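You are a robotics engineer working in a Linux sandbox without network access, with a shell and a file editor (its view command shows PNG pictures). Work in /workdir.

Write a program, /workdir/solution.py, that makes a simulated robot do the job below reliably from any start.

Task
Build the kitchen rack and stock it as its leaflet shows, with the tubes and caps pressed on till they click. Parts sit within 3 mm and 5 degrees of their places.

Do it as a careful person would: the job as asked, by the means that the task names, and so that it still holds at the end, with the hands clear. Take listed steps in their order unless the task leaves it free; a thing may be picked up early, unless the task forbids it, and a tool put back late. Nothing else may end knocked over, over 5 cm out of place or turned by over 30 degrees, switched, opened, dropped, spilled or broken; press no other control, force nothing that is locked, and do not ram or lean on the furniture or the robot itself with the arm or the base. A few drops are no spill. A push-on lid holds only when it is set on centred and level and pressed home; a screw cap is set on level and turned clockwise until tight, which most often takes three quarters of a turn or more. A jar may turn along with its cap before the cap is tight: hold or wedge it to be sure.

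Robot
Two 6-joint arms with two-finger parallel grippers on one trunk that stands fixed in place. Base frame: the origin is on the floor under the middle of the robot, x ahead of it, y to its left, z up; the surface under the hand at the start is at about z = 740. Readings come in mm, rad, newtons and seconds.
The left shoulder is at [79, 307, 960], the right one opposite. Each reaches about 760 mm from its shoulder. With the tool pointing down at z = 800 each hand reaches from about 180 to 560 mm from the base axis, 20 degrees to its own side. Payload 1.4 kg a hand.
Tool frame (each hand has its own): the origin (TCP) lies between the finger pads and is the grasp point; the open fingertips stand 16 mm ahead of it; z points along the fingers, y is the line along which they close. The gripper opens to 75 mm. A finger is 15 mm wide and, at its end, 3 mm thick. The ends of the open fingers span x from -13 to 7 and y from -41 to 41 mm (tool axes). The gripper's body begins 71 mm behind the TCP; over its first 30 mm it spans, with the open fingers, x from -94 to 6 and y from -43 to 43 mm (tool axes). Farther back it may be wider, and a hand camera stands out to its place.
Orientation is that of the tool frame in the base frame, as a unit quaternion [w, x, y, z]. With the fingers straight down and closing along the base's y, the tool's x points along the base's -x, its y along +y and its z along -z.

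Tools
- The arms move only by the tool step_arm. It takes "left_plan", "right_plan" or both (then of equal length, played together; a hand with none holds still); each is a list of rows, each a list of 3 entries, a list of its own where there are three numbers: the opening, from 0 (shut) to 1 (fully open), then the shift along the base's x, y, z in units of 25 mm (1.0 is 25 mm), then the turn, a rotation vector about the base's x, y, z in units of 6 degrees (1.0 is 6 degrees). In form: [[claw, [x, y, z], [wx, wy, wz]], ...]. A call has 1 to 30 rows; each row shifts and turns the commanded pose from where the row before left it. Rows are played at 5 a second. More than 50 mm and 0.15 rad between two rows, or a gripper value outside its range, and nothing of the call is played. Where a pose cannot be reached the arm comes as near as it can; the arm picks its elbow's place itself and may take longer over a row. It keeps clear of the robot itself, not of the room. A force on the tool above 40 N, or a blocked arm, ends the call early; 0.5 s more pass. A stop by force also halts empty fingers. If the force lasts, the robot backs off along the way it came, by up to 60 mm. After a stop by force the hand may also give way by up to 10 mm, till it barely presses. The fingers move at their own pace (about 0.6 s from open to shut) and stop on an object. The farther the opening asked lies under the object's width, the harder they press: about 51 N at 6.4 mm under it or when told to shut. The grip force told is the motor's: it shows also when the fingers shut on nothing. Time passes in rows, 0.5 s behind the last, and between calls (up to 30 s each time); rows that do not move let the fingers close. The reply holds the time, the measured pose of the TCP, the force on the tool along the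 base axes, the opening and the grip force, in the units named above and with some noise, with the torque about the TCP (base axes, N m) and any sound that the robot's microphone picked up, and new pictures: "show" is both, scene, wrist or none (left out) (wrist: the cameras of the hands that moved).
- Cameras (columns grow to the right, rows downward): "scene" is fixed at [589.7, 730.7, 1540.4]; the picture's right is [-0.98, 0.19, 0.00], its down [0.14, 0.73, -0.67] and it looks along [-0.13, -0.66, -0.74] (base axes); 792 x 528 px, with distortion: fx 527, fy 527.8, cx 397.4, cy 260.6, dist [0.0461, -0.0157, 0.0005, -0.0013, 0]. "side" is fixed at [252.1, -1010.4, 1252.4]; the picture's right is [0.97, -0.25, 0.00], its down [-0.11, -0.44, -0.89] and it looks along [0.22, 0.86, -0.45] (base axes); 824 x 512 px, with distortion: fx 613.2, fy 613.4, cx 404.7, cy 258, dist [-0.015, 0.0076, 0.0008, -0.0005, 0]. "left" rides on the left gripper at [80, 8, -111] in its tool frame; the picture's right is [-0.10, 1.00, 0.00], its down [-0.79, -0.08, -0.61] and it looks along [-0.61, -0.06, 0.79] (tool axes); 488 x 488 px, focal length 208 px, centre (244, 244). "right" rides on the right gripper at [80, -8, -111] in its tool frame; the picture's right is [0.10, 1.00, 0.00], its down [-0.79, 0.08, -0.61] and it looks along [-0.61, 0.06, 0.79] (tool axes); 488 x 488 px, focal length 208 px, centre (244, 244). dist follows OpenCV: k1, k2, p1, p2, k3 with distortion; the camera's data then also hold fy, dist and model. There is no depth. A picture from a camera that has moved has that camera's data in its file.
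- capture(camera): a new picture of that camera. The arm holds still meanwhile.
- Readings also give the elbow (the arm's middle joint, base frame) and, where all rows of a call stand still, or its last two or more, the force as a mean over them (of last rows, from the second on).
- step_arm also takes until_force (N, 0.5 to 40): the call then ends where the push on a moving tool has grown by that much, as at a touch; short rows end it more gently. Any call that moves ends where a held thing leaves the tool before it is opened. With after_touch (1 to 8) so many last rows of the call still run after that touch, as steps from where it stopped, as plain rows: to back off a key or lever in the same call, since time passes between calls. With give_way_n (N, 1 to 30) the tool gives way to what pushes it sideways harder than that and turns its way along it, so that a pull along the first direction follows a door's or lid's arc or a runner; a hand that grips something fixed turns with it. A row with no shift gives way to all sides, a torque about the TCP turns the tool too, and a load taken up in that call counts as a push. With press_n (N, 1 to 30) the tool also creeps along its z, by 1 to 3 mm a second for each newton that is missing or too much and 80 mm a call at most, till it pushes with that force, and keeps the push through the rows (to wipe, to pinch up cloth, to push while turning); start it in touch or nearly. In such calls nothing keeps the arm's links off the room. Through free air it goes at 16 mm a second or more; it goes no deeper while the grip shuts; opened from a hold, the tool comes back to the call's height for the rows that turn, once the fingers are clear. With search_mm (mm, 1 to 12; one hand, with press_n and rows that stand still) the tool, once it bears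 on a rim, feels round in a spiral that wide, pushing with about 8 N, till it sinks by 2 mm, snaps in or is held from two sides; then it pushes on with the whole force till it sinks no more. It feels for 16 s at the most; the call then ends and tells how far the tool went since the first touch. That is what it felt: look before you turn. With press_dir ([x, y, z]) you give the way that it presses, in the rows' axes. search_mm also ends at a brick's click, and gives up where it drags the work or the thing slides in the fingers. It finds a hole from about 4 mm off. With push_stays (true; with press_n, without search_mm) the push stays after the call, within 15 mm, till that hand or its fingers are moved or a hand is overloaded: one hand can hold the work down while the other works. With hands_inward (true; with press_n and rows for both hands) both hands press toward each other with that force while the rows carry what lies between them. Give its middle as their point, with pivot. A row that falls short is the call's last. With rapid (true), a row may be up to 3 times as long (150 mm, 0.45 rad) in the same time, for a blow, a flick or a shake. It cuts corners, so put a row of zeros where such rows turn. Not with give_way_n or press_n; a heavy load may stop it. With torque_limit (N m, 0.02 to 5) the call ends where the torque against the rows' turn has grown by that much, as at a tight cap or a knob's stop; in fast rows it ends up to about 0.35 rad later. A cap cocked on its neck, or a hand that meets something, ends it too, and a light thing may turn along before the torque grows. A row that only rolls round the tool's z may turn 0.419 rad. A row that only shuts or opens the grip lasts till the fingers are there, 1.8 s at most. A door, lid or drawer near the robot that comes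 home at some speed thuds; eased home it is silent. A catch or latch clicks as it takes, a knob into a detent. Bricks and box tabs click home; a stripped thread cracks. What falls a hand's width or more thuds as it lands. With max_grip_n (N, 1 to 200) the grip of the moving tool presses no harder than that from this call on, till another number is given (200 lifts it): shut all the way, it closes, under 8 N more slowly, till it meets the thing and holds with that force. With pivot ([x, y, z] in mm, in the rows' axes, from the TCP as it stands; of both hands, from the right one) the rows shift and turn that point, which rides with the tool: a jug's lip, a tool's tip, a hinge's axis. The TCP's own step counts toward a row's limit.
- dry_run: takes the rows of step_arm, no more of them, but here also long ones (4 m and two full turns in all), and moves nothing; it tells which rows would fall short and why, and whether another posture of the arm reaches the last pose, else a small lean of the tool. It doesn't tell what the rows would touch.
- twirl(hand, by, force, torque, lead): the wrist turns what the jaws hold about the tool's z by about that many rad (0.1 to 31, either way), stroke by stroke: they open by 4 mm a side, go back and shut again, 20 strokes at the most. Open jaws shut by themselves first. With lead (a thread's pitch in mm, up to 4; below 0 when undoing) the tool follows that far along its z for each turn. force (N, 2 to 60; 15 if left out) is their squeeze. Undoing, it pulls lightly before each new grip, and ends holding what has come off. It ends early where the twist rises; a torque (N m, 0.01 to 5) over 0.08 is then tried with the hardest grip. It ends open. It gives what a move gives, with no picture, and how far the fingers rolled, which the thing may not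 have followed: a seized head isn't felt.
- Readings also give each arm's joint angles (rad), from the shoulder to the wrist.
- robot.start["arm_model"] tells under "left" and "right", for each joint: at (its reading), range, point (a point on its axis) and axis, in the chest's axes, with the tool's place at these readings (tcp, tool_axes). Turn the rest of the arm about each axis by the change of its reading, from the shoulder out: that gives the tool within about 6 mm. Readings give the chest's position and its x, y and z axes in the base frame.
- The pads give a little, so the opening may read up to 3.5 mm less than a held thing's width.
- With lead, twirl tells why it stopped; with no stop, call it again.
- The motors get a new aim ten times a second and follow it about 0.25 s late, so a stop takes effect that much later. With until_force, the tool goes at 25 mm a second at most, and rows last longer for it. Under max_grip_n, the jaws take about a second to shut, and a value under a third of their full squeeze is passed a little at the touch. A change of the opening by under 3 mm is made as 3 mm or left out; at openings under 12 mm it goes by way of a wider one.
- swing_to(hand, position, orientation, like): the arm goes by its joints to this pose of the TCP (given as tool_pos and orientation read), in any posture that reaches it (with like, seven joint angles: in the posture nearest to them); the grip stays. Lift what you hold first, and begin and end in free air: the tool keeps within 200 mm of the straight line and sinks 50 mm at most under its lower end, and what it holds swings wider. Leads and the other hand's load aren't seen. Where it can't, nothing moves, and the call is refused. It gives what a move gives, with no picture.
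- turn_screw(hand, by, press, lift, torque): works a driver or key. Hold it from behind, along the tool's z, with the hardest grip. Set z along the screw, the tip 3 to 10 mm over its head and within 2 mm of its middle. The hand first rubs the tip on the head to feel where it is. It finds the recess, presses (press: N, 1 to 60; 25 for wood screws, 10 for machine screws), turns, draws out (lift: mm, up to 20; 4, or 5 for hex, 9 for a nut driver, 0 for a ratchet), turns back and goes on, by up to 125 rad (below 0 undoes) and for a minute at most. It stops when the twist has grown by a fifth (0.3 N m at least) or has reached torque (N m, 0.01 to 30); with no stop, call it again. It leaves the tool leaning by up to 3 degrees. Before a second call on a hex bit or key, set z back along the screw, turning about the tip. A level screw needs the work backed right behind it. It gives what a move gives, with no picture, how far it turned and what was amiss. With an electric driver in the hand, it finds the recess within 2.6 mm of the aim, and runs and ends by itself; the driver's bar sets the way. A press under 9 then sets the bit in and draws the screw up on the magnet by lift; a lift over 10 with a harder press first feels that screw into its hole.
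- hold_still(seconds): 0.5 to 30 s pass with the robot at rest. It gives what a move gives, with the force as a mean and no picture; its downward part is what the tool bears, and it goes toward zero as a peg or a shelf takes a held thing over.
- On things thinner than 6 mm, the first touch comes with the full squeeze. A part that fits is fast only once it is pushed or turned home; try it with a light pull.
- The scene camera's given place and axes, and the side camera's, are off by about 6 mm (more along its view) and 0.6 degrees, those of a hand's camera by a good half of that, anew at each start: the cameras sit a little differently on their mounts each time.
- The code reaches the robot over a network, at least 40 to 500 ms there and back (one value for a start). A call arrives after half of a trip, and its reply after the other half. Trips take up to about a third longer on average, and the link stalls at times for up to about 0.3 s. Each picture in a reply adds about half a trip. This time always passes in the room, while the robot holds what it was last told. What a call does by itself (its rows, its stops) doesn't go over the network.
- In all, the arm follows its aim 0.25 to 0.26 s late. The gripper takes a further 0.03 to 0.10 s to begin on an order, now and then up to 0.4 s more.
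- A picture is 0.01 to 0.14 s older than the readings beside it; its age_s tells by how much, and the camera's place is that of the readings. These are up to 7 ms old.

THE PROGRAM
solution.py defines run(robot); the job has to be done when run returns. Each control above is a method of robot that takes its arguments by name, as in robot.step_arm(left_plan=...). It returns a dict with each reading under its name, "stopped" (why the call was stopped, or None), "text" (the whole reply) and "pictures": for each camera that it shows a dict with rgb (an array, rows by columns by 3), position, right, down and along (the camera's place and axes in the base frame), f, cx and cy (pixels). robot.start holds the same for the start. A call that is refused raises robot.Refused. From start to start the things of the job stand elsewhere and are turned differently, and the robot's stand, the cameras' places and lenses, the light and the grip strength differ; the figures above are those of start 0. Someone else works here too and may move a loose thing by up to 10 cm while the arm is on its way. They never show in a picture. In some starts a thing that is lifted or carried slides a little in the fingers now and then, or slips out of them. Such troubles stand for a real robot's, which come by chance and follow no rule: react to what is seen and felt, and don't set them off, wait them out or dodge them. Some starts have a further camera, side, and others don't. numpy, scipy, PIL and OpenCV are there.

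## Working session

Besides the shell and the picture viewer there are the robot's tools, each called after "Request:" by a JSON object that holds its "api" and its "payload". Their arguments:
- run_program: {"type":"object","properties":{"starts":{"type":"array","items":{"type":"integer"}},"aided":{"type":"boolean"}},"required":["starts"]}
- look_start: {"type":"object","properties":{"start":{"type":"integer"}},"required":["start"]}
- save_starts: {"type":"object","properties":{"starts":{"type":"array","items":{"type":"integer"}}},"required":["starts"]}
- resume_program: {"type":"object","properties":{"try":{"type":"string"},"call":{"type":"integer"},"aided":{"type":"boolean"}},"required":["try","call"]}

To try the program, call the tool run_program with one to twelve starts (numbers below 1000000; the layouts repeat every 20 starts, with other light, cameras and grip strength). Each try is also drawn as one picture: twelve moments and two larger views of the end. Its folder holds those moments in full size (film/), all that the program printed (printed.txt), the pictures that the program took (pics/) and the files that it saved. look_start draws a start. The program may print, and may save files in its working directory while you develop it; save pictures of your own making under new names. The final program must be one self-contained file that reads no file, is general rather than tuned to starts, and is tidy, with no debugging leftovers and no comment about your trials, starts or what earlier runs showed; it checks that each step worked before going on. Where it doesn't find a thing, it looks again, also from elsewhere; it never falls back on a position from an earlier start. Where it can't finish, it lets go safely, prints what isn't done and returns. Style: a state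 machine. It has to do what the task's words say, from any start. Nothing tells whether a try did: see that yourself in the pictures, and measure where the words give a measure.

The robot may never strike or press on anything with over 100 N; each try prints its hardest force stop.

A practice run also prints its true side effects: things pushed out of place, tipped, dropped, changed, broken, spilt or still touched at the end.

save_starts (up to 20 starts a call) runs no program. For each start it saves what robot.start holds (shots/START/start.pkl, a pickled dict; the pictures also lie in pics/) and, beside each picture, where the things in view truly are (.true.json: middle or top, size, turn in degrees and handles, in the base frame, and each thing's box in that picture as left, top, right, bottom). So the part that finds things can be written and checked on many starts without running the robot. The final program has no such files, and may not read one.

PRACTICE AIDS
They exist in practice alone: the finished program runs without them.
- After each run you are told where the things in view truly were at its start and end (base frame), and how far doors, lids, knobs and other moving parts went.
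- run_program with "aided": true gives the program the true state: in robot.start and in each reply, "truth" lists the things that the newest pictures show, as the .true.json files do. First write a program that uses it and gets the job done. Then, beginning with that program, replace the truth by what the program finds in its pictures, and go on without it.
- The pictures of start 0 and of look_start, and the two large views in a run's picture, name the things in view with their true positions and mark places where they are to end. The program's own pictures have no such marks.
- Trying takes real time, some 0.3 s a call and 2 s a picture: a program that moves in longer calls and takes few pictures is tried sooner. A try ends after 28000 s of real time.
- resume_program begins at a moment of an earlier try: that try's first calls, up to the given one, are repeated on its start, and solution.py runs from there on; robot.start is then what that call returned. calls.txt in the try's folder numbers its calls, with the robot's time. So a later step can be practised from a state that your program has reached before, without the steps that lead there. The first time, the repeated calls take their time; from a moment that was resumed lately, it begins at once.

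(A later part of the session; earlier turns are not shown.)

```bash
cd /workdir; cat src/p7_plan.py src/p7z_planner.py
```

```text
# ---------------------------------------------------------------- choosing grips

HOVER = 45.0
# Near full stretch the joints' friction reads as a great force, which stops the arm.
LEAST_SLACK = 7.0
HALF_TURN = spin(2, np.array([0, np.pi]))
FIRM_PRESS, MOST_LEAD = 38, 105

# The leaflet: each step's part, the tray that it goes on, and its places there.
STEPS = [("long tube", "base", PEGS + 60.5 * Z), ("blue box", "base", [TRAY_FLOOR * Z]), ("beige shelf", "base", [103 * Z]),
         ("short tube", "beige shelf", PEGS + 48 * Z), ("pink box", "beige shelf", [TRAY_FLOOR * Z]),
         ("orange shelf", "beige shelf", [78 * Z]), ("cap", "orange shelf", PEGS + TRAY_RIM * Z),
         ("yellow box", "orange shelf", [TRAY_FLOOR * Z])]


def clicks(kind):
    """Whether a part of this kind is pressed onto a peg."""
    return family(kind) in ("tube", "cap")


def rack_at(site):
    """For each step, the poses that its parts have in a rack whose base has this pose."""
    poses = {"base": [site]}
    for kind, tray, places in STEPS:
        poses[kind] = [poses[tray][0] @ shift(*place) for place in places]
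    return poses


def rack_before(site, kind):
    """The solids that stand while a part of this kind is fetched."""
    poses = rack_at(site)
    built = list(poses)[:list(poses).index(kind) + clicks(kind)]
    return [(SHAPES[k], pose) for k in built for pose in poses[k]]


def rack_outline(site, kind):
    """A generous block round all that stands while a part of this kind is fetched."""
    top = max(apply(pose, shape.corners)[:, 2].max() for shape, pose in rack_before(site, kind))
    return slab(TRAY_HALF[0] + 10, TRAY_HALF[1] + 10, top + 8 - site[2, 3]), site


def pinch(point, turn, down, reach):
    """The tool's pose with its pads on a point and its fingertips reach mm further down."""
    dx, _, dz = down @ turn[:3, :3]
    lowest = max(7 * dx, -4.7 * dx) + FINGERTIP * dz
    from_tip = (dx + FINGERTIP * dz - lowest + reach) / (dx / 4 + dz)
    return shift(*point) @ turn @ shift(from_tip / 4 - 1, 0, from_tip - FINGERTIP)


class Grips:
    """The ways to hold one kind of part, as poses of the tool in the part's axes, each with a cost."""

    def __init__(self, kind):
        shape, self.family = SHAPES[kind], family(kind)
        top, rows = shape.high[2], []
        if self.family == "tube":
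            self.width, self.opening = 2 * TUBE_RADIUS, 40.0
            for lean, at in itertools.product((-28, -22, -15, 0, 15, 30, 40, 48, 55), (0, top - 24, top - 14)):
                if lean < 10 or at == 0:
                    rows.append(((0, 0, at), aimed(0, (90 + lean) * DEG), X, 8.0, at / 30))
            rows += [((0, 0, 10 - top), aimed(0, (90 + lean) * DEG), X, 8.0, 4) for lean in (40, 48, 55)]
            rows += [((0, 0, top - 8), aimed(0, lean * DEG), -Z, 8.0, 6) for lean in (0, 25)]
        elif self.family == "cap":
            self.width, self.opening = 2 * CAP_RADIUS, 42.0
            rows = [((0, 0, 12), aimed(0, lean * DEG), -Z, 9.0 - 3 * (lean > 50), abs(lean - 25) / 40)
                    for lean in (-10, 0, 10, 20, 30, 38, 44, 48, 52, 55)]
            rows += [((0, 0, 12), aimed(0, lean * DEG), -Z, reach, 3) for lean, reach in ((-30, 9), (-42, 8), (-50, 7.5), (62, 9), (70, 9.5))]
            rows += [((0, 0, 9), aimed(0, lean * DEG), Z, 8.0, 3) for lean in (-132, -140, 150)]
            rows += [((0, 0, 10.5), aimed(0, s * lean * DEG), s * X, 8.0, 3) for lean in (60, 85, 110, 130) for s in (1, -1)]
        elif self.family == "box":
            self.width, self.opening = BOX_WIDTH, FULL_OPENING
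            for lean, at in itertools.product((-25, -12, 0, 12, 25, 35, 45, 52, 60), (0, -20, -45)):
                rows.append(((at, 0, top - 14), aimed(0, lean * DEG), -Z, 15.0, (at / 22) ** 2 + abs(lean) / 90))
        else:
            self.width, self.opening = TRAY_WALL, 20.0
            a, b = np.array(TRAY_HALF) - TRAY_WALL / 2
            for lean, side in itertools.product((-20, 0, 15, 30, 40, 48, 55), (1, -1)):
                turn = aimed(0, lean * DEG)
                rows += [((at, side * b, 13), turn, -Z, 7.0, (at / 30) ** 2) for at in (0, -25, -50)]
                rows += [((side * a, at, 13), spin(2, np.pi / 2) @ turn, -Z, 7.0, 0.7 + (at / 25) ** 2) for at in (0, -20)]
        self.points = np.array([row[0] for row in rows], float)
        self.poses = np.array([pinch(*row[:4]) for row in rows])
        self.costs = np.array([row[4] for row in rows])

    def alike(self, upright):
        """Turns that leave the part looking the same."""
        round_about = spin(2, np.arange(0, 360, 12) * DEG)
        if self.family == "tube":
            over = spin(0, np.array([0, np.pi]))
            return (over[:, None] @ round_about).reshape(-1, 4, 4) if upright else over
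        return round_about if self.family == "cap" else HALF_TURN

    def slants(self, picking):
        """Ways to meet the part, as (turn, opening, cost); a tube met out of square turns into line as the fingers shut."""
        found = [(frame(), self.opening, 0)]
        if clicks(self.family):
            found.append((frame(), self.width + 9, 2))
        if self.family == "tube" and picking:
            found += [(spin(0, s * a * DEG), opening, cost) for a, opening, cost in ((15, 55, 2), (30, 68, 4), (45, 75, 8)) for s in (1, -1)]
        return found

    def tools(self, pose, slant):
        """The tool's poses for every symmetry and grip, with the part at the pose."""
        about = frame(p=self.points)
        return pose @ self.alike(abs(pose[2, 2]) > 0.7)[:, None] @ (about @ slant @ inverse(about) @ self.poses)


GRIPS = {kind: Grips(kind) for kind in SHAPES}


@functools.cache
def blindness(kind, side):
    """For each grip on a shelf, a cost for how little of the tubes and the tray below the hand's camera sees past it."""
    poses, (tube, tray) = rack_at(frame()), ("long tube", "base") if kind == "beige shelf" else ("short tube", "beige shelf")
    along = np.outer(np.linspace(-1, 1, 8), Z * SHAPES[tube].high[2])
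    marks = np.vstack([apply(pose, along) for pose in poses[tube]] + [apply(poses[tray][0], around(24) * (*TRAY_HALF, 0) * 1.1 + Z * TRAY_RIM)])
    held, hand, seen = moved(poses[kind][0], 18 * Z), hand_shape(TRAY_WALL), []
    for tool in held @ GRIPS[kind].poses:
        to_camera = inverse(tool @ camera_mount(side))
        local = apply(to_camera, marks)
        shows = np.abs(local[:, :2]).max(1) < 1.1 * local[:, 2]
        for shape, pose in (SHAPES[kind], to_camera @ held), (hand, to_camera @ tool):
            shows &= shape.depth(inverse(pose)[:3, 3], unit(local) @ pose[:3, :3]) > norm(local)
        seen.append(shows.sum())
    return np.interp(seen, (0, 4, 8, 16), (14, 3.5, 1.5, 0))


def hazard(arm, tools, opening, width, space, target, pressing, least_slack):
    """How tight it is to lower the hand to each pose, and to press there; infinite where it can't be done."""
    q, slack = arm.joints(tools)
    slack = np.minimum(slack, arm.joints(moved(tools, Z * HOVER))[1] + 4)
    cost = np.where(slack > least_slack, np.interp(slack, (7, 14, 25, 40), (8, 3, 0.7, 0)), np.inf)
    if pressing and (able := np.isfinite(cost)).any():
        pressed = bearing_down(arm.side, q[able], np.zeros(3), FIRM_PRESS)
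        lead = norm((link_frames(arm.side, pressed)[-1] - tools[able])[:, :3, 3])
        from_stand = Space([(ROBOT_STAND, frame())]).gaps(*arm.balls(pressed, width)).min(1)
        cost[able] += np.where((from_stand > 5) & (joint_slack(pressed) > 0), np.maximum(lead - MOST_LEAD + 20, 0) / 14, np.inf)
    if (able := np.isfinite(cost)).any():
        places, radii = arm.balls(q[able], opening)
        finger = np.arange(len(radii)) < 2 * len(FINGER_BALLS)
        tip = finger & (radii < 4)
        on_the_way = places + Z * np.array([0, 14, 28, HOVER])[:, None, None, None]
        shut = arm.balls(q[able], min(opening, width))[0]
        room = space.gaps(np.concatenate([on_the_way, shut[None]]), radii, within=22).min(0) + 6 * tip
        room = np.minimum(room, places[..., 2] - radii - TABLE_Z + np.where(tip, 20, 4 * finger)).min(1)
        own = target.gaps(places, radii, within=5)
        fits = (own > np.where(finger, 0.5, 4)).all(1) & ((places[..., 2] - radii).min(1) > TABLE_Z + 0.8) & (room > 7)
        cost[able] += np.where(fits, 6 * (1 - np.minimum(room, 20) / 20) ** 2, np.inf)
    return cost


class Stance:
    """For each grip, an arm's best way to a part at a pose: its cost, and the tool's pose in the part's axes."""

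    def __init__(self, arm, kind, pose, space, picking=False, on_rack=False, least_slack=LEAST_SLACK):
        grips, pressing = GRIPS[kind], on_rack and clicks(kind)
        self.arm, self.pose, n = arm, pose, len(grips.costs)
        self.cost, self.local, self.opening = np.full(n, np.inf), np.zeros((n, 4, 4)), np.zeros(n)
        target = Space([(SHAPES[kind], pose)])
        for slant, opening, extra in grips.slants(picking and abs(pose[2, 2]) < 0.7):
            tools, worth = grips.tools(pose, slant), np.flatnonzero(self.cost > extra)
            cost = hazard(arm, tools[:, worth], opening, grips.width, space, target, pressing, least_slack) + extra
            if pressing:
                camera_above_peg = (tools[:, worth] @ arm.camera.local)[..., 2, 3] - pose[2, 3] - SHAPES[kind].low[2]
                cost += np.interp(camera_above_peg, (-20, 0, 25), (8, 4, 0))
            for column, g in enumerate(worth):
                best = cost[:, column].argmin()
                if cost[best, column] < self.cost[g]:
                    self.cost[g], self.local[g], self.opening[g] = cost[best, column], inverse(pose) @ tools[best, g], opening
        if on_rack and family(kind) == "shelf":
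            self.cost += blindness(kind, arm.side)


# ---------------------------------------------------------------- deciding what to move where

Move = collections.namedtuple("Move", "cost part arm grip hold opening goal turn release tray place rest beyond", defaults=[None, 0])
Tow = collections.namedtuple("Tow", "cost part arm handle hook way swept")
FINGERTIP_POINT = np.array([1, 0, FINGERTIP])
HARD = 13


def shoulder(arm):
    return np.array([60, 300 * arm.side, TABLE_Z])


def remoteness(arms, places):
    return np.min([norm((places - shoulder(arm))[..., :2]) for arm in arms], 0)


def cheapest(moves):
    return min((move for move in moves if np.isfinite(move.cost)), key=lambda move: move.cost, default=None)


def ways_to_set(part):
    """Poses in which to let go of a part on the table, each with the pose that it settles in; the usual one first.

    A cap is turned over in steps of a quarter, each a little short, since the hand can't lean any farther."""
    toppled = part.kind == "cap" and part.pose[2, 2] < 0.7
    return [(on_table(part.kind, spin(1, tilt * DEG) @ frame(rest[:3, :3])), rest)
            for rest in ways_to_lie(part.kind)[:None if part.raised or toppled else 1] for tilt in ((0, 15, -15) if toppled else (0,))]


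def handles(part, rack):
    """Points on a part's top edge by which it can be slid along, each with the way that it then goes; in the part's axes.

    Among the ways of a small part are those along the rack's walls, against which it may have rolled."""
    shape, up = part.shape, part.pose[2, :3]
    if family(part.kind) == "box":
        a, b, top = shape.high
        return [(np.array(edge), s * way) for s in (1, -1)
                for edge, way in [((-s * a, 0, top), X)] + [((along, -s * b, top), Y) for along in np.linspace(-78, 78, 7)]]
    if not shape.small:
        a, b = np.array(TRAY_HALF) - TRAY_WALL
        return [(np.array(edge), s * way) for s in (1, -1)
                for edge, way in [((s * a, 0, TRAY_RIM), X)] + [((along, s * b, TRAY_RIM), Y) for along in (-50, 0, 50)]]
    ways = (inverse(part.pose) @ rack.pose @ spin(2, np.arange(12) * np.pi / 6))[:, :3, 0]
    if part.kind == "cap":
        return [(shape.middle + (up - way) * CAP_RADIUS, way) for way in ways]
    faces = [Z, -Z, np.cross(up, Z), np.cross(Z, up)] * (not part.upright)
    return [(up * TUBE_RADIUS - face * (shape.corners @ face).max(), ways[(ways @ face).argmax()]) for face in faces]


def dragged(shape, pose, point, step, count):
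    """The poses of a part that is slid along by one of its points."""
    poses, c2 = [], (0.92 * shape.radius) ** 2
    for _ in range(count):
        p = (pose[:3, :3] @ point) * (1, 1, 0) * (not shape.small)
        v = (c2 * step + p * (p @ step)) / (c2 + p @ p)
        pose = frame(p=pose[:3, 3] + v) @ spin(2, np.cross(p, v)[2] / c2) @ frame(pose[:3, :3])
        poses.append(pose)
    return np.array(poses)


def best_hook(arm, part, edge, way, space):
    """How to set the shut fingers behind an edge of a part, or over it, to slide it this way: the effort and the tool's pose."""
    at, fine = apply(part.pose, edge[None])[0], 1 + part.shape.small
    azimuth, tilt, roll, depth = (a.ravel() for a in np.meshgrid(
        np.linspace(-90, 90, 8 * fine - 3) * DEG, np.array([5, 25, 40, 50, 55, 60, 65, 70]) * DEG, np.arange(0, 360, 90 / fine) * DEG, (6, 2)))
    turns = aimed(heading(at - shoulder(arm)) + azimuth, tilt) @ spin(2, roll)
    hooked = turns[:, :3, 2] @ -unit(way) > 0.55
    tips = np.where(hooked[:, None], turns[:, :3, 2] * 9 / np.sin(tilt)[:, None] - Z, -8 * unit(way) - depth[:, None] * Z)
    hooks = frame(p=at + tips) @ turns @ shift(*-FINGERTIP_POINT)
    q, slack = arm.joints(moved(hooks, np.vstack([np.linspace(0 * way, way, 4), 15 * Z, 30 * Z])[:, None]))
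    effort = (np.maximum(tilt / DEG - 50, 0) / 4 + np.abs(azimuth) + (6 - depth) / 2 + 2 * hooked * np.cos(roll) ** 2
              + np.interp(slack.min(0), (2, 8, 20), (6, 3, 0)))
    room = np.where(slack.min(0) > 2, 20.0, 0)
    for stage, joints in enumerate(q):
        if not (able := room > 7.5).any():
            break
        places, radii = arm.balls(joints[able], 0)
        tip = radii < 6
        gaps = np.minimum(space.gaps(places, radii, within=25), places[..., 2] - radii - TABLE_Z) + 6 * tip
        if stage == 0:
            gaps *= Space([(part.shape, part.pose)]).gaps(places, radii, within=5) + 9 * tip * hooked[able, None] > 0.5
        room[able] = np.minimum(room[able], gaps.min(1))
    effort += np.where(room > 7.5, (20 - room) / 5, np.inf)
    return effort.min(), hooks[effort.argmin()]


class Planner:
    """Works out the next move from where the parts are."""

    def __init__(self, cell):
        self.cell, self.site, self.failures = cell, None, collections.Counter()
        self.slot_stances, self.checked, self.bad_sites = {}, {}, []

    def part(self, kind):
        return next(p for p in self.cell.parts if p.kind == kind)

    @property
    def stock(self):
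        """The parts that are yet to go on the rack."""
        return [p for p in self.cell.loose if p.kind != "base" and p.sure]

    def open_places(self, kind, tray, places):
        taken = [p.local[:3, 3] for p in self.cell.parts if p.kind == kind and p.parent is not None]
        return [place for place in places if all(norm(place - t) > 30 for t in taken)]

    def next_step(self):
        return next((step for step in STEPS if self.open_places(*step)), None)

    def pickings(self, part, space=None, pose=None, least_slack=LEAST_SLACK):
        space, pose = space or self.cell.space(without=[part]), part.pose if pose is None else pose
        return [Stance(arm, part.kind, pose, space, picking=True, least_slack=least_slack) for arm in self.cell.arms]

    def gripping_cost(self, part, space=None, pose=None, least_slack=LEAST_SLACK):
        return min((picking.cost + GRIPS[part.kind].costs / 2).min() + self.failures[part, picking.arm] * (pose is None)
                   for picking in self.pickings(part, space, pose, least_slack))

    def join(self, part, picking, placing, tray=None, place=None):
        """The best move that takes a part and sets it down in one grip; what has failed before costs more."""
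        grips = GRIPS[part.kind]
        cost = picking.cost + placing.cost + grips.costs + [3 * self.failures[part, picking.arm, g] for g in range(len(grips.costs))]
        g = cost.argmin()
        return Move(cost[g] + self.failures[part, picking.arm] + self.cell.idle(picking.arm), part, picking.arm, g,
                    picking.local[g], picking.opening[g], placing.pose, placing.local[g] @ inverse(grips.poses[g]), placing.opening[g], tray, place)

    def choose_site(self):
        """A place that both arms reach well, with few parts on it and room behind it."""
        base = self.part("base")
        x, y, turn = np.meshgrid(np.arange(340, 481, 10), np.arange(-140, 141, 10), (-10, 0, 10, 80, 90, 100))
        sites = (shift(x, y) @ spin(2, turn * DEG) @ ways_to_lie("base")[0]).reshape(-1, 4, 4)
        pegs, sideways = apply(sites, PEGS)[..., 0], np.abs(sites[:, 1, 3])
        cost = (np.maximum(275 - pegs.min(1), 0) / 20 + np.maximum(pegs.max(1) - 460, 0) / 25
                + np.maximum(sideways + 0.8 * pegs.max(1) - 465, 0) / 20 + sideways / 150)
        for site in self.bad_sites:
            cost += np.interp(norm(sites[:, :3, 3] - site[:3, 3]), (30, 90), (6, 0))
        for part in self.stock:
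            gap = (base.shape.distance(apply(inverse(sites) @ part.pose, part.shape.balls[:, :3])) - part.shape.balls[:, 3]).min(1)
            cost += np.interp(gap, (18, 22, 70), (2, 0.9, 0)) * (1 + 3 * (family(part.kind) == "shelf"))
        self.settle_on(sites[cost.argmin()])

    def settle_on(self, site):
        """Notes how the arms can reach each place in a rack that stands there."""
        self.site, self.checked = site, {}
        for kind, poses in rack_at(site).items():
            others = [[s for s in rack_before(site, kind) if norm(s[1][:3, 3] - pose[:3, 3]) > 1] for pose in poses]
            self.slot_stances[kind] = [[Stance(arm, kind, pose, Space(solids + [(ROBOT_STAND, frame())]), on_rack=True)
                                        for arm in self.cell.arms] for pose, solids in zip(poses, others)]

    def fetching_cost(self, part, pose):
        """How hard it will be to bring a part from this pose to its worst place, with the rack as high as it is by then."""
        order = [step[0] for step in STEPS]
        gone = [p for p in self.cell.parts if p is part or p not in self.stock or order.index(p.kind) <= order.index(part.kind)]
        pickings = self.pickings(part, self.cell.space(without=gone, more=[rack_outline(self.site, part.kind)]), pose, 16)
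        return max(min((a.cost + b.cost + GRIPS[part.kind].costs).min() for a, b in zip(pickings, placings))
                   for placings in self.slot_stances[part.kind])

    def awkward(self):
        """The parts that have to be brought closer or into the open before the rack grows."""
        for part in self.stock:
            if part not in self.checked or norm(self.checked[part][0] - part.place) > 8:
                self.checked[part] = part.place, self.fetching_cost(part, part.pose)
        return [p for p in self.stock if self.checked[p][1] > HARD or p.raised]

    def in_the_way(self, shape, poses, margin):
        """The loose parts that a solid at these poses would come close to."""
        return [p for p in self.stock if clearance(Space([(p.shape, p.pose)]), shape, poses, margin).min() < margin]

    def put_aside(self, part, keep_free=()):
        """A move to a free spot from which the part can later be fetched; None if there is none."""
        pickings = [p for p in self.pickings(part) if np.isfinite(p.cost).any()]
        return next(filter(None, (self.find_spot(part, pickings, *way, keep_free) for way in ways_to_set(part))), None)

    def find_spot(self, part, pickings, held, rest, keep_free):
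        cell, shape = self.cell, part.shape
        space = cell.space(without=[part], more=[(SHAPES["base"], self.site), *keep_free])
        usual = np.allclose(rest, ways_to_lie(part.kind)[0])
        halfway = not usual and (part.raised or part.pose[2, 2] < -0.7)
        turns = (0, 35, -35, 90) if part.kind != "cap" else (0,) if usual else (0, 180, 90, -90)
        spots, options = TABLE_GRID[8:60:3, ::3].reshape(-1, 3), []
        elsewhere = norm((spots - part.place)[:, :2]) > 25
        spots = spots[elsewhere & (on_grid(cell.to_edge, spots) > shape.radius + 35)]
        for picking, turn in itertools.product(pickings, np.array(turns) * DEG):
            away = spots - shoulder(picking.arm)
            near = (norm(away) > 250) & (norm(away) < 560) & (np.abs(heading(away)) < 65 * DEG)
            places = frame(p=spots[near] * (1, 1, 0)) @ spin(2, heading(away[near]) + turn)
            room = clearance(space, shape, places @ rest, 80)
            from_rack = clearance(Space([(SHAPES["base"], self.site)]), shape, places @ rest, 130)
            cost = ((80 - room) / 10 + (130 - from_rack) / 20 + np.maximum(norm(away[near]) - 430, 0) / 40 + 3 * usual * abs(np.sin(turn))
                    + norm(spots[near] - part.place) / 200 + picking.cost.min() + cell.idle(picking.arm))
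            options += [(c, picking, place) for c, r, place in zip(cost, room, places) if r > 18]
        tried, moves = [], []
        for cost, picking, place in sorted(options, key=lambda option: option[0]):
            if len(tried) < 40 and len(moves) < 4 and all(norm((place - t)[:3] * (40, 40, 40, 1)).sum() > 45 for t in tried):
                tried.append(place)
                move = self.join(part, picking, Stance(picking.arm, part.kind, place @ held, cell.space(without=[part])))
                if np.isfinite(move.cost) and (later := 0 if halfway else self.fetching_cost(part, place @ rest)) < HARD - 3:
                    moves.append(move._replace(cost=move.cost + cost + later, rest=place @ rest))
        return cheapest(moves)

    def set_base(self):
        """The move that brings the base to its site, or makes room for that; None if there is none."""
        base, blockers = self.part("base"), self.in_the_way(SHAPES["base"], self.site[None], 18)
        if blockers:
            return self.clear_away(blockers)
        space = self.cell.space(without=[base])
        return cheapest(self.join(base, picking, Stance(picking.arm, "base", self.site, space))._replace(rest=self.site)
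                        for picking in self.pickings(base)) or self.work_loose(base)

    def mount(self):
        """The best move for the leaflet's next step, far places first."""
        kind, tray, places = self.next_step()
        tray, moves = self.part(tray), []
        parts = [p for p in self.stock if p.kind == kind]
        pickings = [self.pickings(p) for p in parts]
        for place in self.open_places(kind, tray, places):
            goal = tray.pose @ shift(*place)
            for i, arm in enumerate(self.cell.arms):
                placing = Stance(arm, kind, goal, self.cell.space(without=parts[:len(parts) == 1]), on_rack=True)
                moves += [self.join(p, picking[i], placing, tray, place) for p, picking in zip(parts, pickings)]
        return cheapest(move._replace(cost=move.cost - move.goal[0, 3] / 100 + 2 * self.failures[kind, tuple(move.place)]) for move in moves)

    def sweeps(self, part, part_way):
        """Ways to slide a part well into reach, or part of that way, as (cost, handle's number, edge, step, poses)."""
        cell, shape, found = self.cell, part.shape, []
        fixed = Space(cell.solids([part] + self.stock * (not part.raised)))
        least, counts = min(clearance(fixed, shape, part.pose) - 2, 12), np.array([3, 5, 8, 11, 15, 20, 26])
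        tools = inverse(part.pose) @ GRIPS[part.kind].tools(part.pose, frame()).reshape(-1, 4, 4)
        for handle, (edge, way) in enumerate(handles(part, cell.rack)):
            way = unit(part.pose[:3, :3] @ way * (1, 1, 0))
            if all(np.isinf(best_hook(arm, part, edge, 10 * way, fixed)[0]) for arm in cell.arms):
                continue
            for aside in (0,) if shape.small else (-30, -15, 0, 15, 30):
                step = 10 * spin(2, aside * DEG)[:3, :3] @ way
                poses = dragged(shape, part.pose, edge, step, counts[-1])
                ends, free = poses[counts - 1], np.logical_and.accumulate(clearance(fixed, shape, poses) > least)[counts - 1]
                nearer = remoteness(cell.arms, part.place) - remoteness(cell.arms, ends[:, :3, 3])
                useful = nearer > 20 if part_way else np.max([arm.joints(ends[:, None] @ tools)[1] for arm in cell.arms], (0, 2)) > 35
                askew = abs(np.cross(part.pose[:3, :3] @ edge, way)[2]) / 40 * (not shape.small) + (aside / 20) ** 2
                for i in np.flatnonzero(free & useful & (on_grid(cell.to_edge, ends[:, :3, 3]) > 30))[:4]:
                    cost = counts[i] / 3 + askew - part_way * nearer[i] / 10 + self.failures[part, handle]
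                    found.append((cost, handle, edge, step, poses[:counts[i]]))
        return sorted(found, key=lambda sweep: sweep[0])

    def tow(self, part, part_way=False):
        """A move that slides a part to where it can be gripped, or toward there, or makes room for that; None if there is none."""
        cell, tows = self.cell, []
        for cost, handle, edge, step, swept in self.sweeps(part, part_way)[:80]:
            blockers = [p for p in self.in_the_way(part.shape, swept, 14) if p is not part and not part.raised
                        and np.diff(clearance(Space([(p.shape, p.pose)]), part.shape, np.r_[[part.pose], swept])).min() < -2]
            if len(tows) < 6 and (part_way or self.gripping_cost(part, cell.space(without=[part, *blockers]), swept[-1], 25) < 6):
                for arm in cell.arms:
                    space = Space(cell.solids([part, *blockers]) + [(ROBOT_STAND, frame())])
                    effort, hook = best_hook(arm, part, edge, step * len(swept), space)
                    if np.isfinite(effort):
                        tows.append((Tow(cost + effort + 4 * len(blockers), part, arm, handle, inverse(part.pose) @ hook, step * len(swept), swept), blockers))
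        moves = (self.clear_away(blockers, [(part.shape, pose) for pose in tow.swept[::-3]]) if blockers else tow
                 for tow, blockers in sorted(tows, key=lambda each: each[0].cost))
        return next(filter(None, moves), None)

    def note_failure(self, move):
        if isinstance(move, Tow):
            self.failures.update({(move.part, move.handle): 2, move.part: 1})
        else:
            self.failures.update([(move.part, move.arm, move.grip), (move.part, move.arm)])
            if move.tray is not None:
                self.failures[move.part.kind, tuple(move.place)] += 1

    def clear_away(self, parts, keep_free=()):
        """The best move that puts one of these parts aside; None if there is none."""
        return next(filter(None, (self.put_aside(part, keep_free) for part in sorted(parts, key=lambda p: p.shape.radius))), None)

    def make_room(self, part, margin=35):
        return self.clear_away([p for p in self.in_the_way(part.shape, part.pose[None], margin) if p is not part], [(part.shape, part.pose)])

    def work_loose(self, part):
        """A move after which a part that is hard to grip is less so; None if there is no need or no way.

        A grip near full stretch is put up with only after some tows."""
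        slack = max(LEAST_SLACK, 12 - 2 * self.failures[part])
        if self.gripping_cost(part, least_slack=slack) < HARD:
            return None
        crowded = self.gripping_cost(part, Space([]), least_slack=slack) < HARD and not part.raised
        move = (crowded and self.make_room(part)) or self.tow(part)
        return move or (self.tow(part, part_way=True) if np.isinf(self.gripping_cost(part, Space([]))) else None)

    def gather(self):
        """A move that brings an awkward part closer or into the open; None if there is no need or no way."""
        for part in sorted(self.awkward(), key=lambda p: (not p.raised, p.shape.radius)):
            if move := self.work_loose(part) or self.put_aside(part):
                return move
        return None

    def next_move(self):
        """What to do next; None if no way is seen."""
        base = self.part("base")
        if self.site is None:
            self.choose_site()
        off_site = norm(base.place - self.site[:3, 3]) + 120 * norm(np.cross(base.pose[:3, 0], self.site[:3, 0]))
        if off_site > 35 and not self.cell.carried_by(base):
            move = self.set_base()
            if move is None:
                self.bad_sites.append(self.site)
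                self.site = None
            return move
        if off_site > 8:
            self.settle_on(base.pose)
        move = self.gather() or self.mount()
        if move is None:
            self.checked.clear()
            needed = [p for p in self.stock if p.kind == self.next_step()[0]]
            move = self.gather() or next(filter(None, (self.make_room(p, margin) for margin in (35, 90) for p in needed)), None)
        return move
```

```bash
cd /workdir; cat src/p8_skills.py src/p9_job.py
```

```text
# ---------------------------------------------------------------- handling the parts

BETWEEN_PADS = np.array([1, 0, 1, 0, 1, 0])
IN_HAND = np.array([1.0, 0.25, 1.0, 0.4 * DEG, 1.0 * DEG, 0.4 * DEG])
SLIDE = np.array([4.0, 0.2, 4.0, 0.5 * DEG, 5 * DEG, 0.5 * DEG])
SLIDES = [Slip(0.35 * SLIDE, 0.05), Slip(SLIDE, 0.1), *(Slip(SLIDE, 0.14, turn) for turn in (14, -14, 28, -28))]
LONG_SLIDES = [Slip(SLIDE * (2.5, 1, 2.5, 1, 1, 1), 0.2)]
MOST_SLIDE = 16 * DEG
RACK_SLIPS = [Slip(spread(8, 0, 0, 5), 0.25)]
BOX_GRIP, FULL_GRIP = 14, 200
PRESS_FORCES = (9, 16, 21, 26, 30, 34, 38, 42, 46, 52, 58)


class Handler(Scout):
    """Takes, carries, fits and tows parts, and checks each time that it worked."""

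    def __init__(self, robot):
        super().__init__(robot)
        self.way_back = None

    def confirm(self, arm, part):
        """Looks whether a part and its neighbours still lie where they did, and measures them; grazing views are left out."""
        picture, kind, before = self.look(arm), part.kind, part.place
        near = [p for p in self.loose if norm(p.place - part.place) < p.shape.radius + part.shape.radius + 90
                and (p is part or unit(picture.camera.place - p.middle)[2] > 0.3)]
        seen = {p: self.review(picture, p) for p in sorted(near, key=lambda p: (p.shape.shiny, -p.shape.radius))}
        if seen[part] is False or not set(seen) <= set(self.parts) or part.kind != kind or norm(part.place - before) > 18:
            raise Trouble(f"things have moved around the {kind}")
        return seen[part]

    def holds(self, arm):
        width = GRIPS[arm.held.kind].width
        return max(width - 4.5, 1.0) < arm.opening < width + 3.5

    def take(self, move):
        """Grips a part and lifts it."""
        arm, part, grip = move.arm, move.part, GRIPS[move.part.kind].poses[move.grip]
        self.park(self.other(arm))
        self.travel(arm, moved(part.pose @ move.hold, Z * HOVER), move.opening)
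        part.loosen(lying_doubt(part.kind, part.pose, 3, 3))
        seen = self.confirm(arm, part)
        if arm.joints(moved(part.pose @ move.hold, np.outer((0, 22), Z)))[1].min() < LEAST_SLACK - 2:
            raise Trouble(f"the {part.kind} is out of reach")
        self.approach(arm, moved(part.pose @ move.hold, Z * 22))
        if not (self.confirm(arm, part) or seen):
            part.sightings = 1
            raise Trouble(f"the {part.kind} can't be made out")
        lay, tool = part.pose, part.pose @ move.hold
        self.approach(arm, tool)
        self.settle(arm, tool)
        gentle = family(part.kind) == "box"
        self.play(arm, claw=0, hold=7 if gentle else 3, max_grip_n=BOX_GRIP if gentle else FULL_GRIP)
        doubt = adjoint(inverse(arm.pose)) @ (part.jacobian() - arm.jacobian())
        self.belief.replace(part.at, adjoint(grip) @ (doubt * BETWEEN_PADS[:, None]))
        part.local, part.parent = nudge(twist_of(inverse(arm.pose) @ tool) * BETWEEN_PADS) @ inverse(grip), arm
        part.loosen(IN_HAND, grip)
        arm.held, self.way_back = part, move._replace(rest=lay, turn=frame(), release=move.opening, tray=None)
        if not self.holds(arm):
            raise Trouble(f"the grip on the {part.kind} failed")
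        self.approach(arm, moved(arm.pose, Z * HOVER), step=10)
        self.watch(move, [])

    def watch(self, move, marks):
        """Measures the held part, which may have slid, and the things that it is guided by."""
        arm, part, grip = move.arm, move.part, GRIPS[move.part.kind].poses[move.grip]
        picture = self.look(arm)
        if not self.holds(arm):
            raise Trouble(f"the {part.kind} slipped out")
        self.measure(picture, part, SLIDES + LONG_SLIDES * (not part.shape.small), grip @ shift(z=FINGERTIP / 2))
        if norm(twist_of(part.local @ grip)[3:]) > MOST_SLIDE:
            raise Trouble(f"the {part.kind} has turned in the fingers")
        return [self.measure(picture, mark, RACK_SLIPS * (mark is move.tray)) for mark in marks]

    def marks(self, move):
        """The parts of the rack that show where a move is to end."""
        if move.tray is None:
            return []
        below = [] if move.tray.parent is None else [move.tray.parent]
        return [move.tray] + below + [p for p in self.carried_by(move.tray) if p is not move.part]

    def over(self, move, height):
        """The tool's pose with the held part this far above its goal, and as far beyond it, seen from the camera, as the move asks."""
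        goal = move.goal if move.tray is None else move.tray.pose @ shift(*move.place)
        tool = goal @ move.turn @ inverse(move.part.local)
        across = unit(np.cross(tool[:3, 1], Z))
        return moved(tool, Z * height - move.beyond * across * np.sign(across @ tool[:3, :3] @ move.arm.camera.local[:3, 3]))

    def miss(self, move):
        """The way from its goal to the held part."""
        return (move.part.pose - self.over(move, 0) @ move.part.local)[:3, 3]

    def bring(self, move):
        """Carries the held part to just above its goal, and lines it up there by sight."""
        self.travel(move.arm, self.over(move, HOVER))
        self.watch(move, self.marks(move))
        if move.tray is not None:
            self.line_up(move)

    def line_up(self, move):
        """Always comes from above, in short steps, since the hand strays whenever its joints turn round."""
        arm, low = move.arm, 6 if family(move.part.kind) == "box" else 16
        for _ in range(3):
            seen = []
            for steps in (16, 10), (6, 3):
                for above in steps:
                    self.approach(arm, self.over(move, low + above))
                seen += self.watch(move, self.marks(move))
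            if not any(seen):
                self.bumped = True
                raise Trouble("the rack is not where it stood")
            if norm(self.miss(move)[:2]) < 2.5:
                break
        for above in np.linspace(1.5, 0, 5):
            self.approach(arm, self.over(move, low + above), hold=2)
            if norm(self.miss(move)[:2]) < 0.8:
                break

    def slide_in(self, move, heights, guided=-np.inf):
        """Lowers the held part by short steps till it meets something, and tells how high it then is.

        Each step is aimed anew, but from the height at which a peg or tube guides it."""
        arm, free = move.arm, move.arm.force[2]
        for height in heights:
            left = self.miss(move)[2]
            if left > height + 1.5 or height > 10:
                self.approach(arm, self.over(move, height) if left > guided else moved(arm.pose, Z * (height - left)), hold=2)
            if arm.force[2] > free + 9 and self.miss(move)[2] > height + 1.5:
                break
        return self.miss(move)[2]

    def pushing(self, arm, command, point, force):
        """The command that adds a downward force at a point of the tool."""
        return link_frames(arm.side, bearing_down(arm.side, joints_for(arm.side, command)[0], point, force))[-1]

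    def press_on(self, move):
        """Slides a tube or cap over its peg and presses harder and harder till it clicks, unless it sticks or has missed the peg."""
        arm = move.arm
        self.sounds.clear()
        left = self.slide_in(move, (14, 12, 9, 5, 2), 11)
        light = arm.command if left < 11 else arm.reading
        pushes = [self.pushing(arm, light, move.part.local[:3, 3], force) for force in PRESS_FORCES if left < 11]
        while pushes and not self.reaches(arm, pushes):
            pushes.pop()
        for force, push in zip(PRESS_FORCES, pushes):
            if self.clicked() or (left > 7 and force > 25) or norm((push - arm.reading)[:3, 3]) > MOST_LEAD:
                break
            self.play(arm, blend(arm.command, push, 2), hold=2)
            left = self.miss(move)[2]
            if left < 0 and norm(self.miss(move)) > 6 + force / 2:
                self.bumped = True
                break
        self.play(arm, blend(arm.command, light, 3), hold=2)
        self.rack.loosen(spread(1.5, 0.1, 0.02, 0.7))
        home = self.clicked() or (left < 5 and self.is_fast(move))
        if home and self.miss(move)[2] > 3:
            self.approach(arm, self.over(move, 0), hold=1)
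        return home

    def is_fast(self, move):
        """Tries a part that gave no click with a short pull; if it is fast all the same, its tray rises with it."""
        arm, tray = move.arm, move.tray
        for _ in range(3):
            if self.miss(move)[2] < 7:
                self.approach(arm, moved(arm.pose, Z * (9 - self.miss(move)[2])), hold=2)
        picture = self.look(arm)
        self.measure(picture, move.part)
        rise = self.miss(move)[2]
        with self.belief.on_trial():
            tray.local = tray.local @ shift(z=rise)
            tray.loosen(spread(2, 1.5, 1.5, 1), shift(*move.place))
            fit = Fit(picture, tray, self.screens(tray))
            fit.accept()
            return fit.quality > 0.35 and self.miss(move)[2] < 0.42 * rise

    def clicked(self):
        return "snap" in "".join(self.sounds)

    def lower(self, move, tolerance=np.inf):
        """Lowers a tray or a box, or a small part that goes on the table, till it rests; a box is not pressed, or it would slide."""
        if move.tray is None:
            self.approach(move.arm, self.over(move, 13))
            self.settle(move.arm, self.over(move, 13), 2.0)
            return self.slide_in(move, (8, 4, 1, -1)) < 8
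        if family(move.part.kind) == "shelf":
            return self.slide_in(move, (13, 11, 8, 4, -1, -1), 9) < 5
        return self.slide_in(move, (4, 2, 0.5, 1.5)) < 5 and norm(self.miss(move)[:2]) < tolerance

    def release(self, move):
        """Lets go of the part at its goal, draws back and looks whether it is there."""
        arm, part = move.arm, move.part
        self.play(arm, claw=move.release, hold=3, max_grip_n=FULL_GRIP)
        arm.held = None
        if move.tray is None:
            part.put(move.rest, lying_doubt(part.kind, move.rest, 4, 3))
        else:
            doubt = {"box": spread(2, 0.2, 0.05, 1.5), "shelf": spread(0.7, 2, 1, 0.4)}.get(family(part.kind), spread(0.3, 0.7, 0.4, 0.01))
            part.put(shift(*move.place) @ move.turn, doubt, move.tray)
        self.approach(arm, moved(arm.pose, Z * HOVER))
        picture = self.look(arm)
        if move.tray is None:
            self.review(picture, part)
        for thing in self.marks(move) + [part] * (move.tray is not None):
            self.measure(picture, thing, RACK_SLIPS * (thing is move.tray))

    def in_place(self, move):
        """Whether a part that was let go on the rack sits well within what the task allows."""
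        miss = twist_of(inverse(shift(*move.place) @ move.turn) @ move.part.local)
        return clicks(move.part.kind) or (norm(miss[:2]) < 2.0 and abs(miss[2]) < 3 and norm(miss[3:]) < 3 * DEG)

    def set_down(self, arm):
        """Lowers what a hand holds right where it is, and lets go."""
        lowest = apply(arm.held.pose, arm.held.shape.corners)[:, 2].min()
        self.glide(arm, moved(arm.pose, Z * (TABLE_Z - lowest)), step=6, until_force=12)
        self.play(arm, claw=arm.opening + 16, hold=3)
        arm.held = None
        self.glide(arm, moved(arm.pose, Z * HOVER))

    def free_hand(self, arm):
        """Draws a hand up and away after a trouble; what it holds goes back to where it lay."""
        self.play(arm, hold=2)
        if arm.held is not None and not self.holds(arm):
            self.lose(arm.held)
            arm.held = None
            self.play(arm, claw=max(self.way_back.release, arm.opening + 10), hold=3, max_grip_n=FULL_GRIP)
        arm.command = arm.reading
        places, radii = arm.balls(arm.q, arm.opening, arm.load)
        if self.space(arm).gaps(places, radii).min() < 5 or (places[:, 2] - radii).min() < TRAVEL_FLOOR:
            self.glide(arm, moved(arm.pose, Z * 35))
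        if arm.held is not None:
            self.put_back(self.way_back)

    def put_back(self, move):
        """Sets the held part down where it lay, with the hand turned as it was then, however the part has slid."""
        held = move.rest @ move.hold @ move.part.local
        lay, hangs = (apply(pose, move.part.shape.corners)[:, 2].min() for pose in (move.rest, held))
        move = move._replace(goal=moved(held, Z * max(lay - hangs, 0)))
        self.travel(move.arm, self.over(move, HOVER))
        self.lower(move)
        self.release(move)

    def drag(self, tow):
        """Sets the shut fingers behind an edge of a part, slides it along and looks how far it came."""
        arm, part = tow.arm, tow.part
        self.park(self.other(arm))
        self.travel(arm, moved(part.pose @ tow.hook, Z * 30), 0)
        part.loosen(lying_doubt(part.kind, part.pose, 3, 3))
        self.confirm(arm, part)
        self.approach(arm, moved(part.pose @ tow.hook, Z * 10))
        self.confirm(arm, part)
        self.approach(arm, part.pose @ tow.hook, hold=1)
        start, count = arm.command, int(norm(tow.way) / 6) + 1
        way = tow.way + unit(tow.way) * 6
        rows = [self.pushing(arm, moved(start, way * k / count), FINGERTIP_POINT, 2) for k in range(count + 1)]
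        if self.play(arm, rows, hold=1)["stopped"]:
            self.glide(arm, moved(arm.pose, Z * HOVER))
        else:
            self.play(arm, [moved(start, way - unit(way) * 4 + Z * up) for up in (5, 20, HOVER)])
        poses = [*tow.swept[::-2], part.pose]
        part.sightings = 1 + self.relocate(self.look(arm), part, part, poses, lying_doubt(part.kind, part.pose, 10, 6))
# ---------------------------------------------------------------- the state machine

MOST_TROUBLES, MOST_MOVES = 30, 70


class Job:
    """Each state is a method that does its work, checks it and returns the next state."""

    def __init__(self, robot):
        self.robot, self.cell, self.plan = robot, None, None
        self.move, self.unfound = None, set()
        self.overviews = self.troubles = self.moves = 0

    def run(self):
        state = self.look_around
        while state is not None:
            state = self.step(state)

    def step(self, state):
        try:
            return state()
        except (Trouble, self.robot.Refused) as trouble:
            print(f"{state.__name__}: {trouble}")
            self.troubles += 1
            return self.recover if self.troubles < MOST_TROUBLES else self.give_up

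    def look_around(self):
        self.cell = Handler(self.robot)
        self.plan, self.overviews = Planner(self.cell), self.overviews + 1
        agreed = self.cell.overview(self.cell.arms[1 - self.overviews % 2])
        return self.find_parts if agreed or self.overviews > 2 else self.look_around

    def find_parts(self):
        self.cell.survey()
        self.cell.map_table()
        self.unfound = set(self.cell.lacking())
        return self.choose

    def choose(self):
        step = self.plan.next_step()
        if step is None:
            return self.finish
        if not self.unfound.issuperset(self.cell.lacking()):
            return self.find_parts
        if "base" in self.unfound or all(p.kind != step[0] for p in self.plan.stock):
            self.troubles += MOST_TROUBLES // 4
            raise Trouble("not found: " + ", ".join(sorted(self.unfound)))
        self.move, self.moves = self.plan.next_move(), self.moves + 1
        if self.moves > MOST_MOVES:
            return self.give_up
        if self.move is None:
            for part in self.plan.stock:
                if part.kind == step[0]:
                    part.sightings = 1
                    part.loosen(lying_doubt(part.kind, part.pose, 10, 8))
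            self.troubles += 2
            raise Trouble(f"no way to bring a {step[0]}")
        return self.tow if isinstance(self.move, Tow) else self.take

    def tow(self):
        self.cell.drag(self.move)
        self.plan.note_failure(self.move)
        self.move = None
        return self.choose

    def take(self):
        self.cell.take(self.move)
        return self.bring

    def bring(self):
        self.cell.bring(self.move)
        return self.fit

    def fit(self):
        cell, move = self.cell, self.move
        pressed = move.tray is not None and clicks(move.part.kind)
        aims = (0,) if move.tray is None else (0, 3, -3, 6, -6) if pressed else (0, 0, 0)
        for attempt, beyond in enumerate(aims):
            move = move._replace(beyond=beyond)
            if attempt:
                cell.line_up(move)
            if cell.press_on(move) if pressed else cell.lower(move, 1.4 + 0.5 * attempt):
                return self.release
        raise Trouble(f"the {move.part.kind} does not go home")

    def release(self):
        move = self.move
        self.cell.release(move)
        if move.tray is not None and not self.cell.in_place(move):
            move.part.put(move.part.pose, spread(4, 3, 0.5, 2))
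            raise Trouble(f"the {move.part.kind} is off its place")
        self.move = None
        return self.choose

    def recover(self):
        cell = self.cell
        if self.move is not None:
            self.plan.note_failure(self.move)
            self.move = None
        for arm in cell.arms:
            cell.free_hand(arm)
        if cell.bumped:
            cell.find_rack()
        return self.find_parts

    def finish(self):
        for arm in self.cell.arms:
            self.cell.park(arm)
        print("The rack is built and stocked.")

    def give_up(self):
        cell = self.cell
        for arm in cell.arms:
            with contextlib.suppress(Trouble, cell.robot.Refused):
                cell.free_hand(arm)
            with contextlib.suppress(Trouble, cell.robot.Refused):
                if arm.held is not None:
                    cell.set_down(arm)
                cell.park(arm)
        undone = [f"{len(places)} x {step[0]}" for step in STEPS if (places := self.plan.open_places(*step))]
        print("Not done: " + ", ".join(undone) if undone else "The rack is built and stocked.")


def run(robot):
    Job(robot).run()
```

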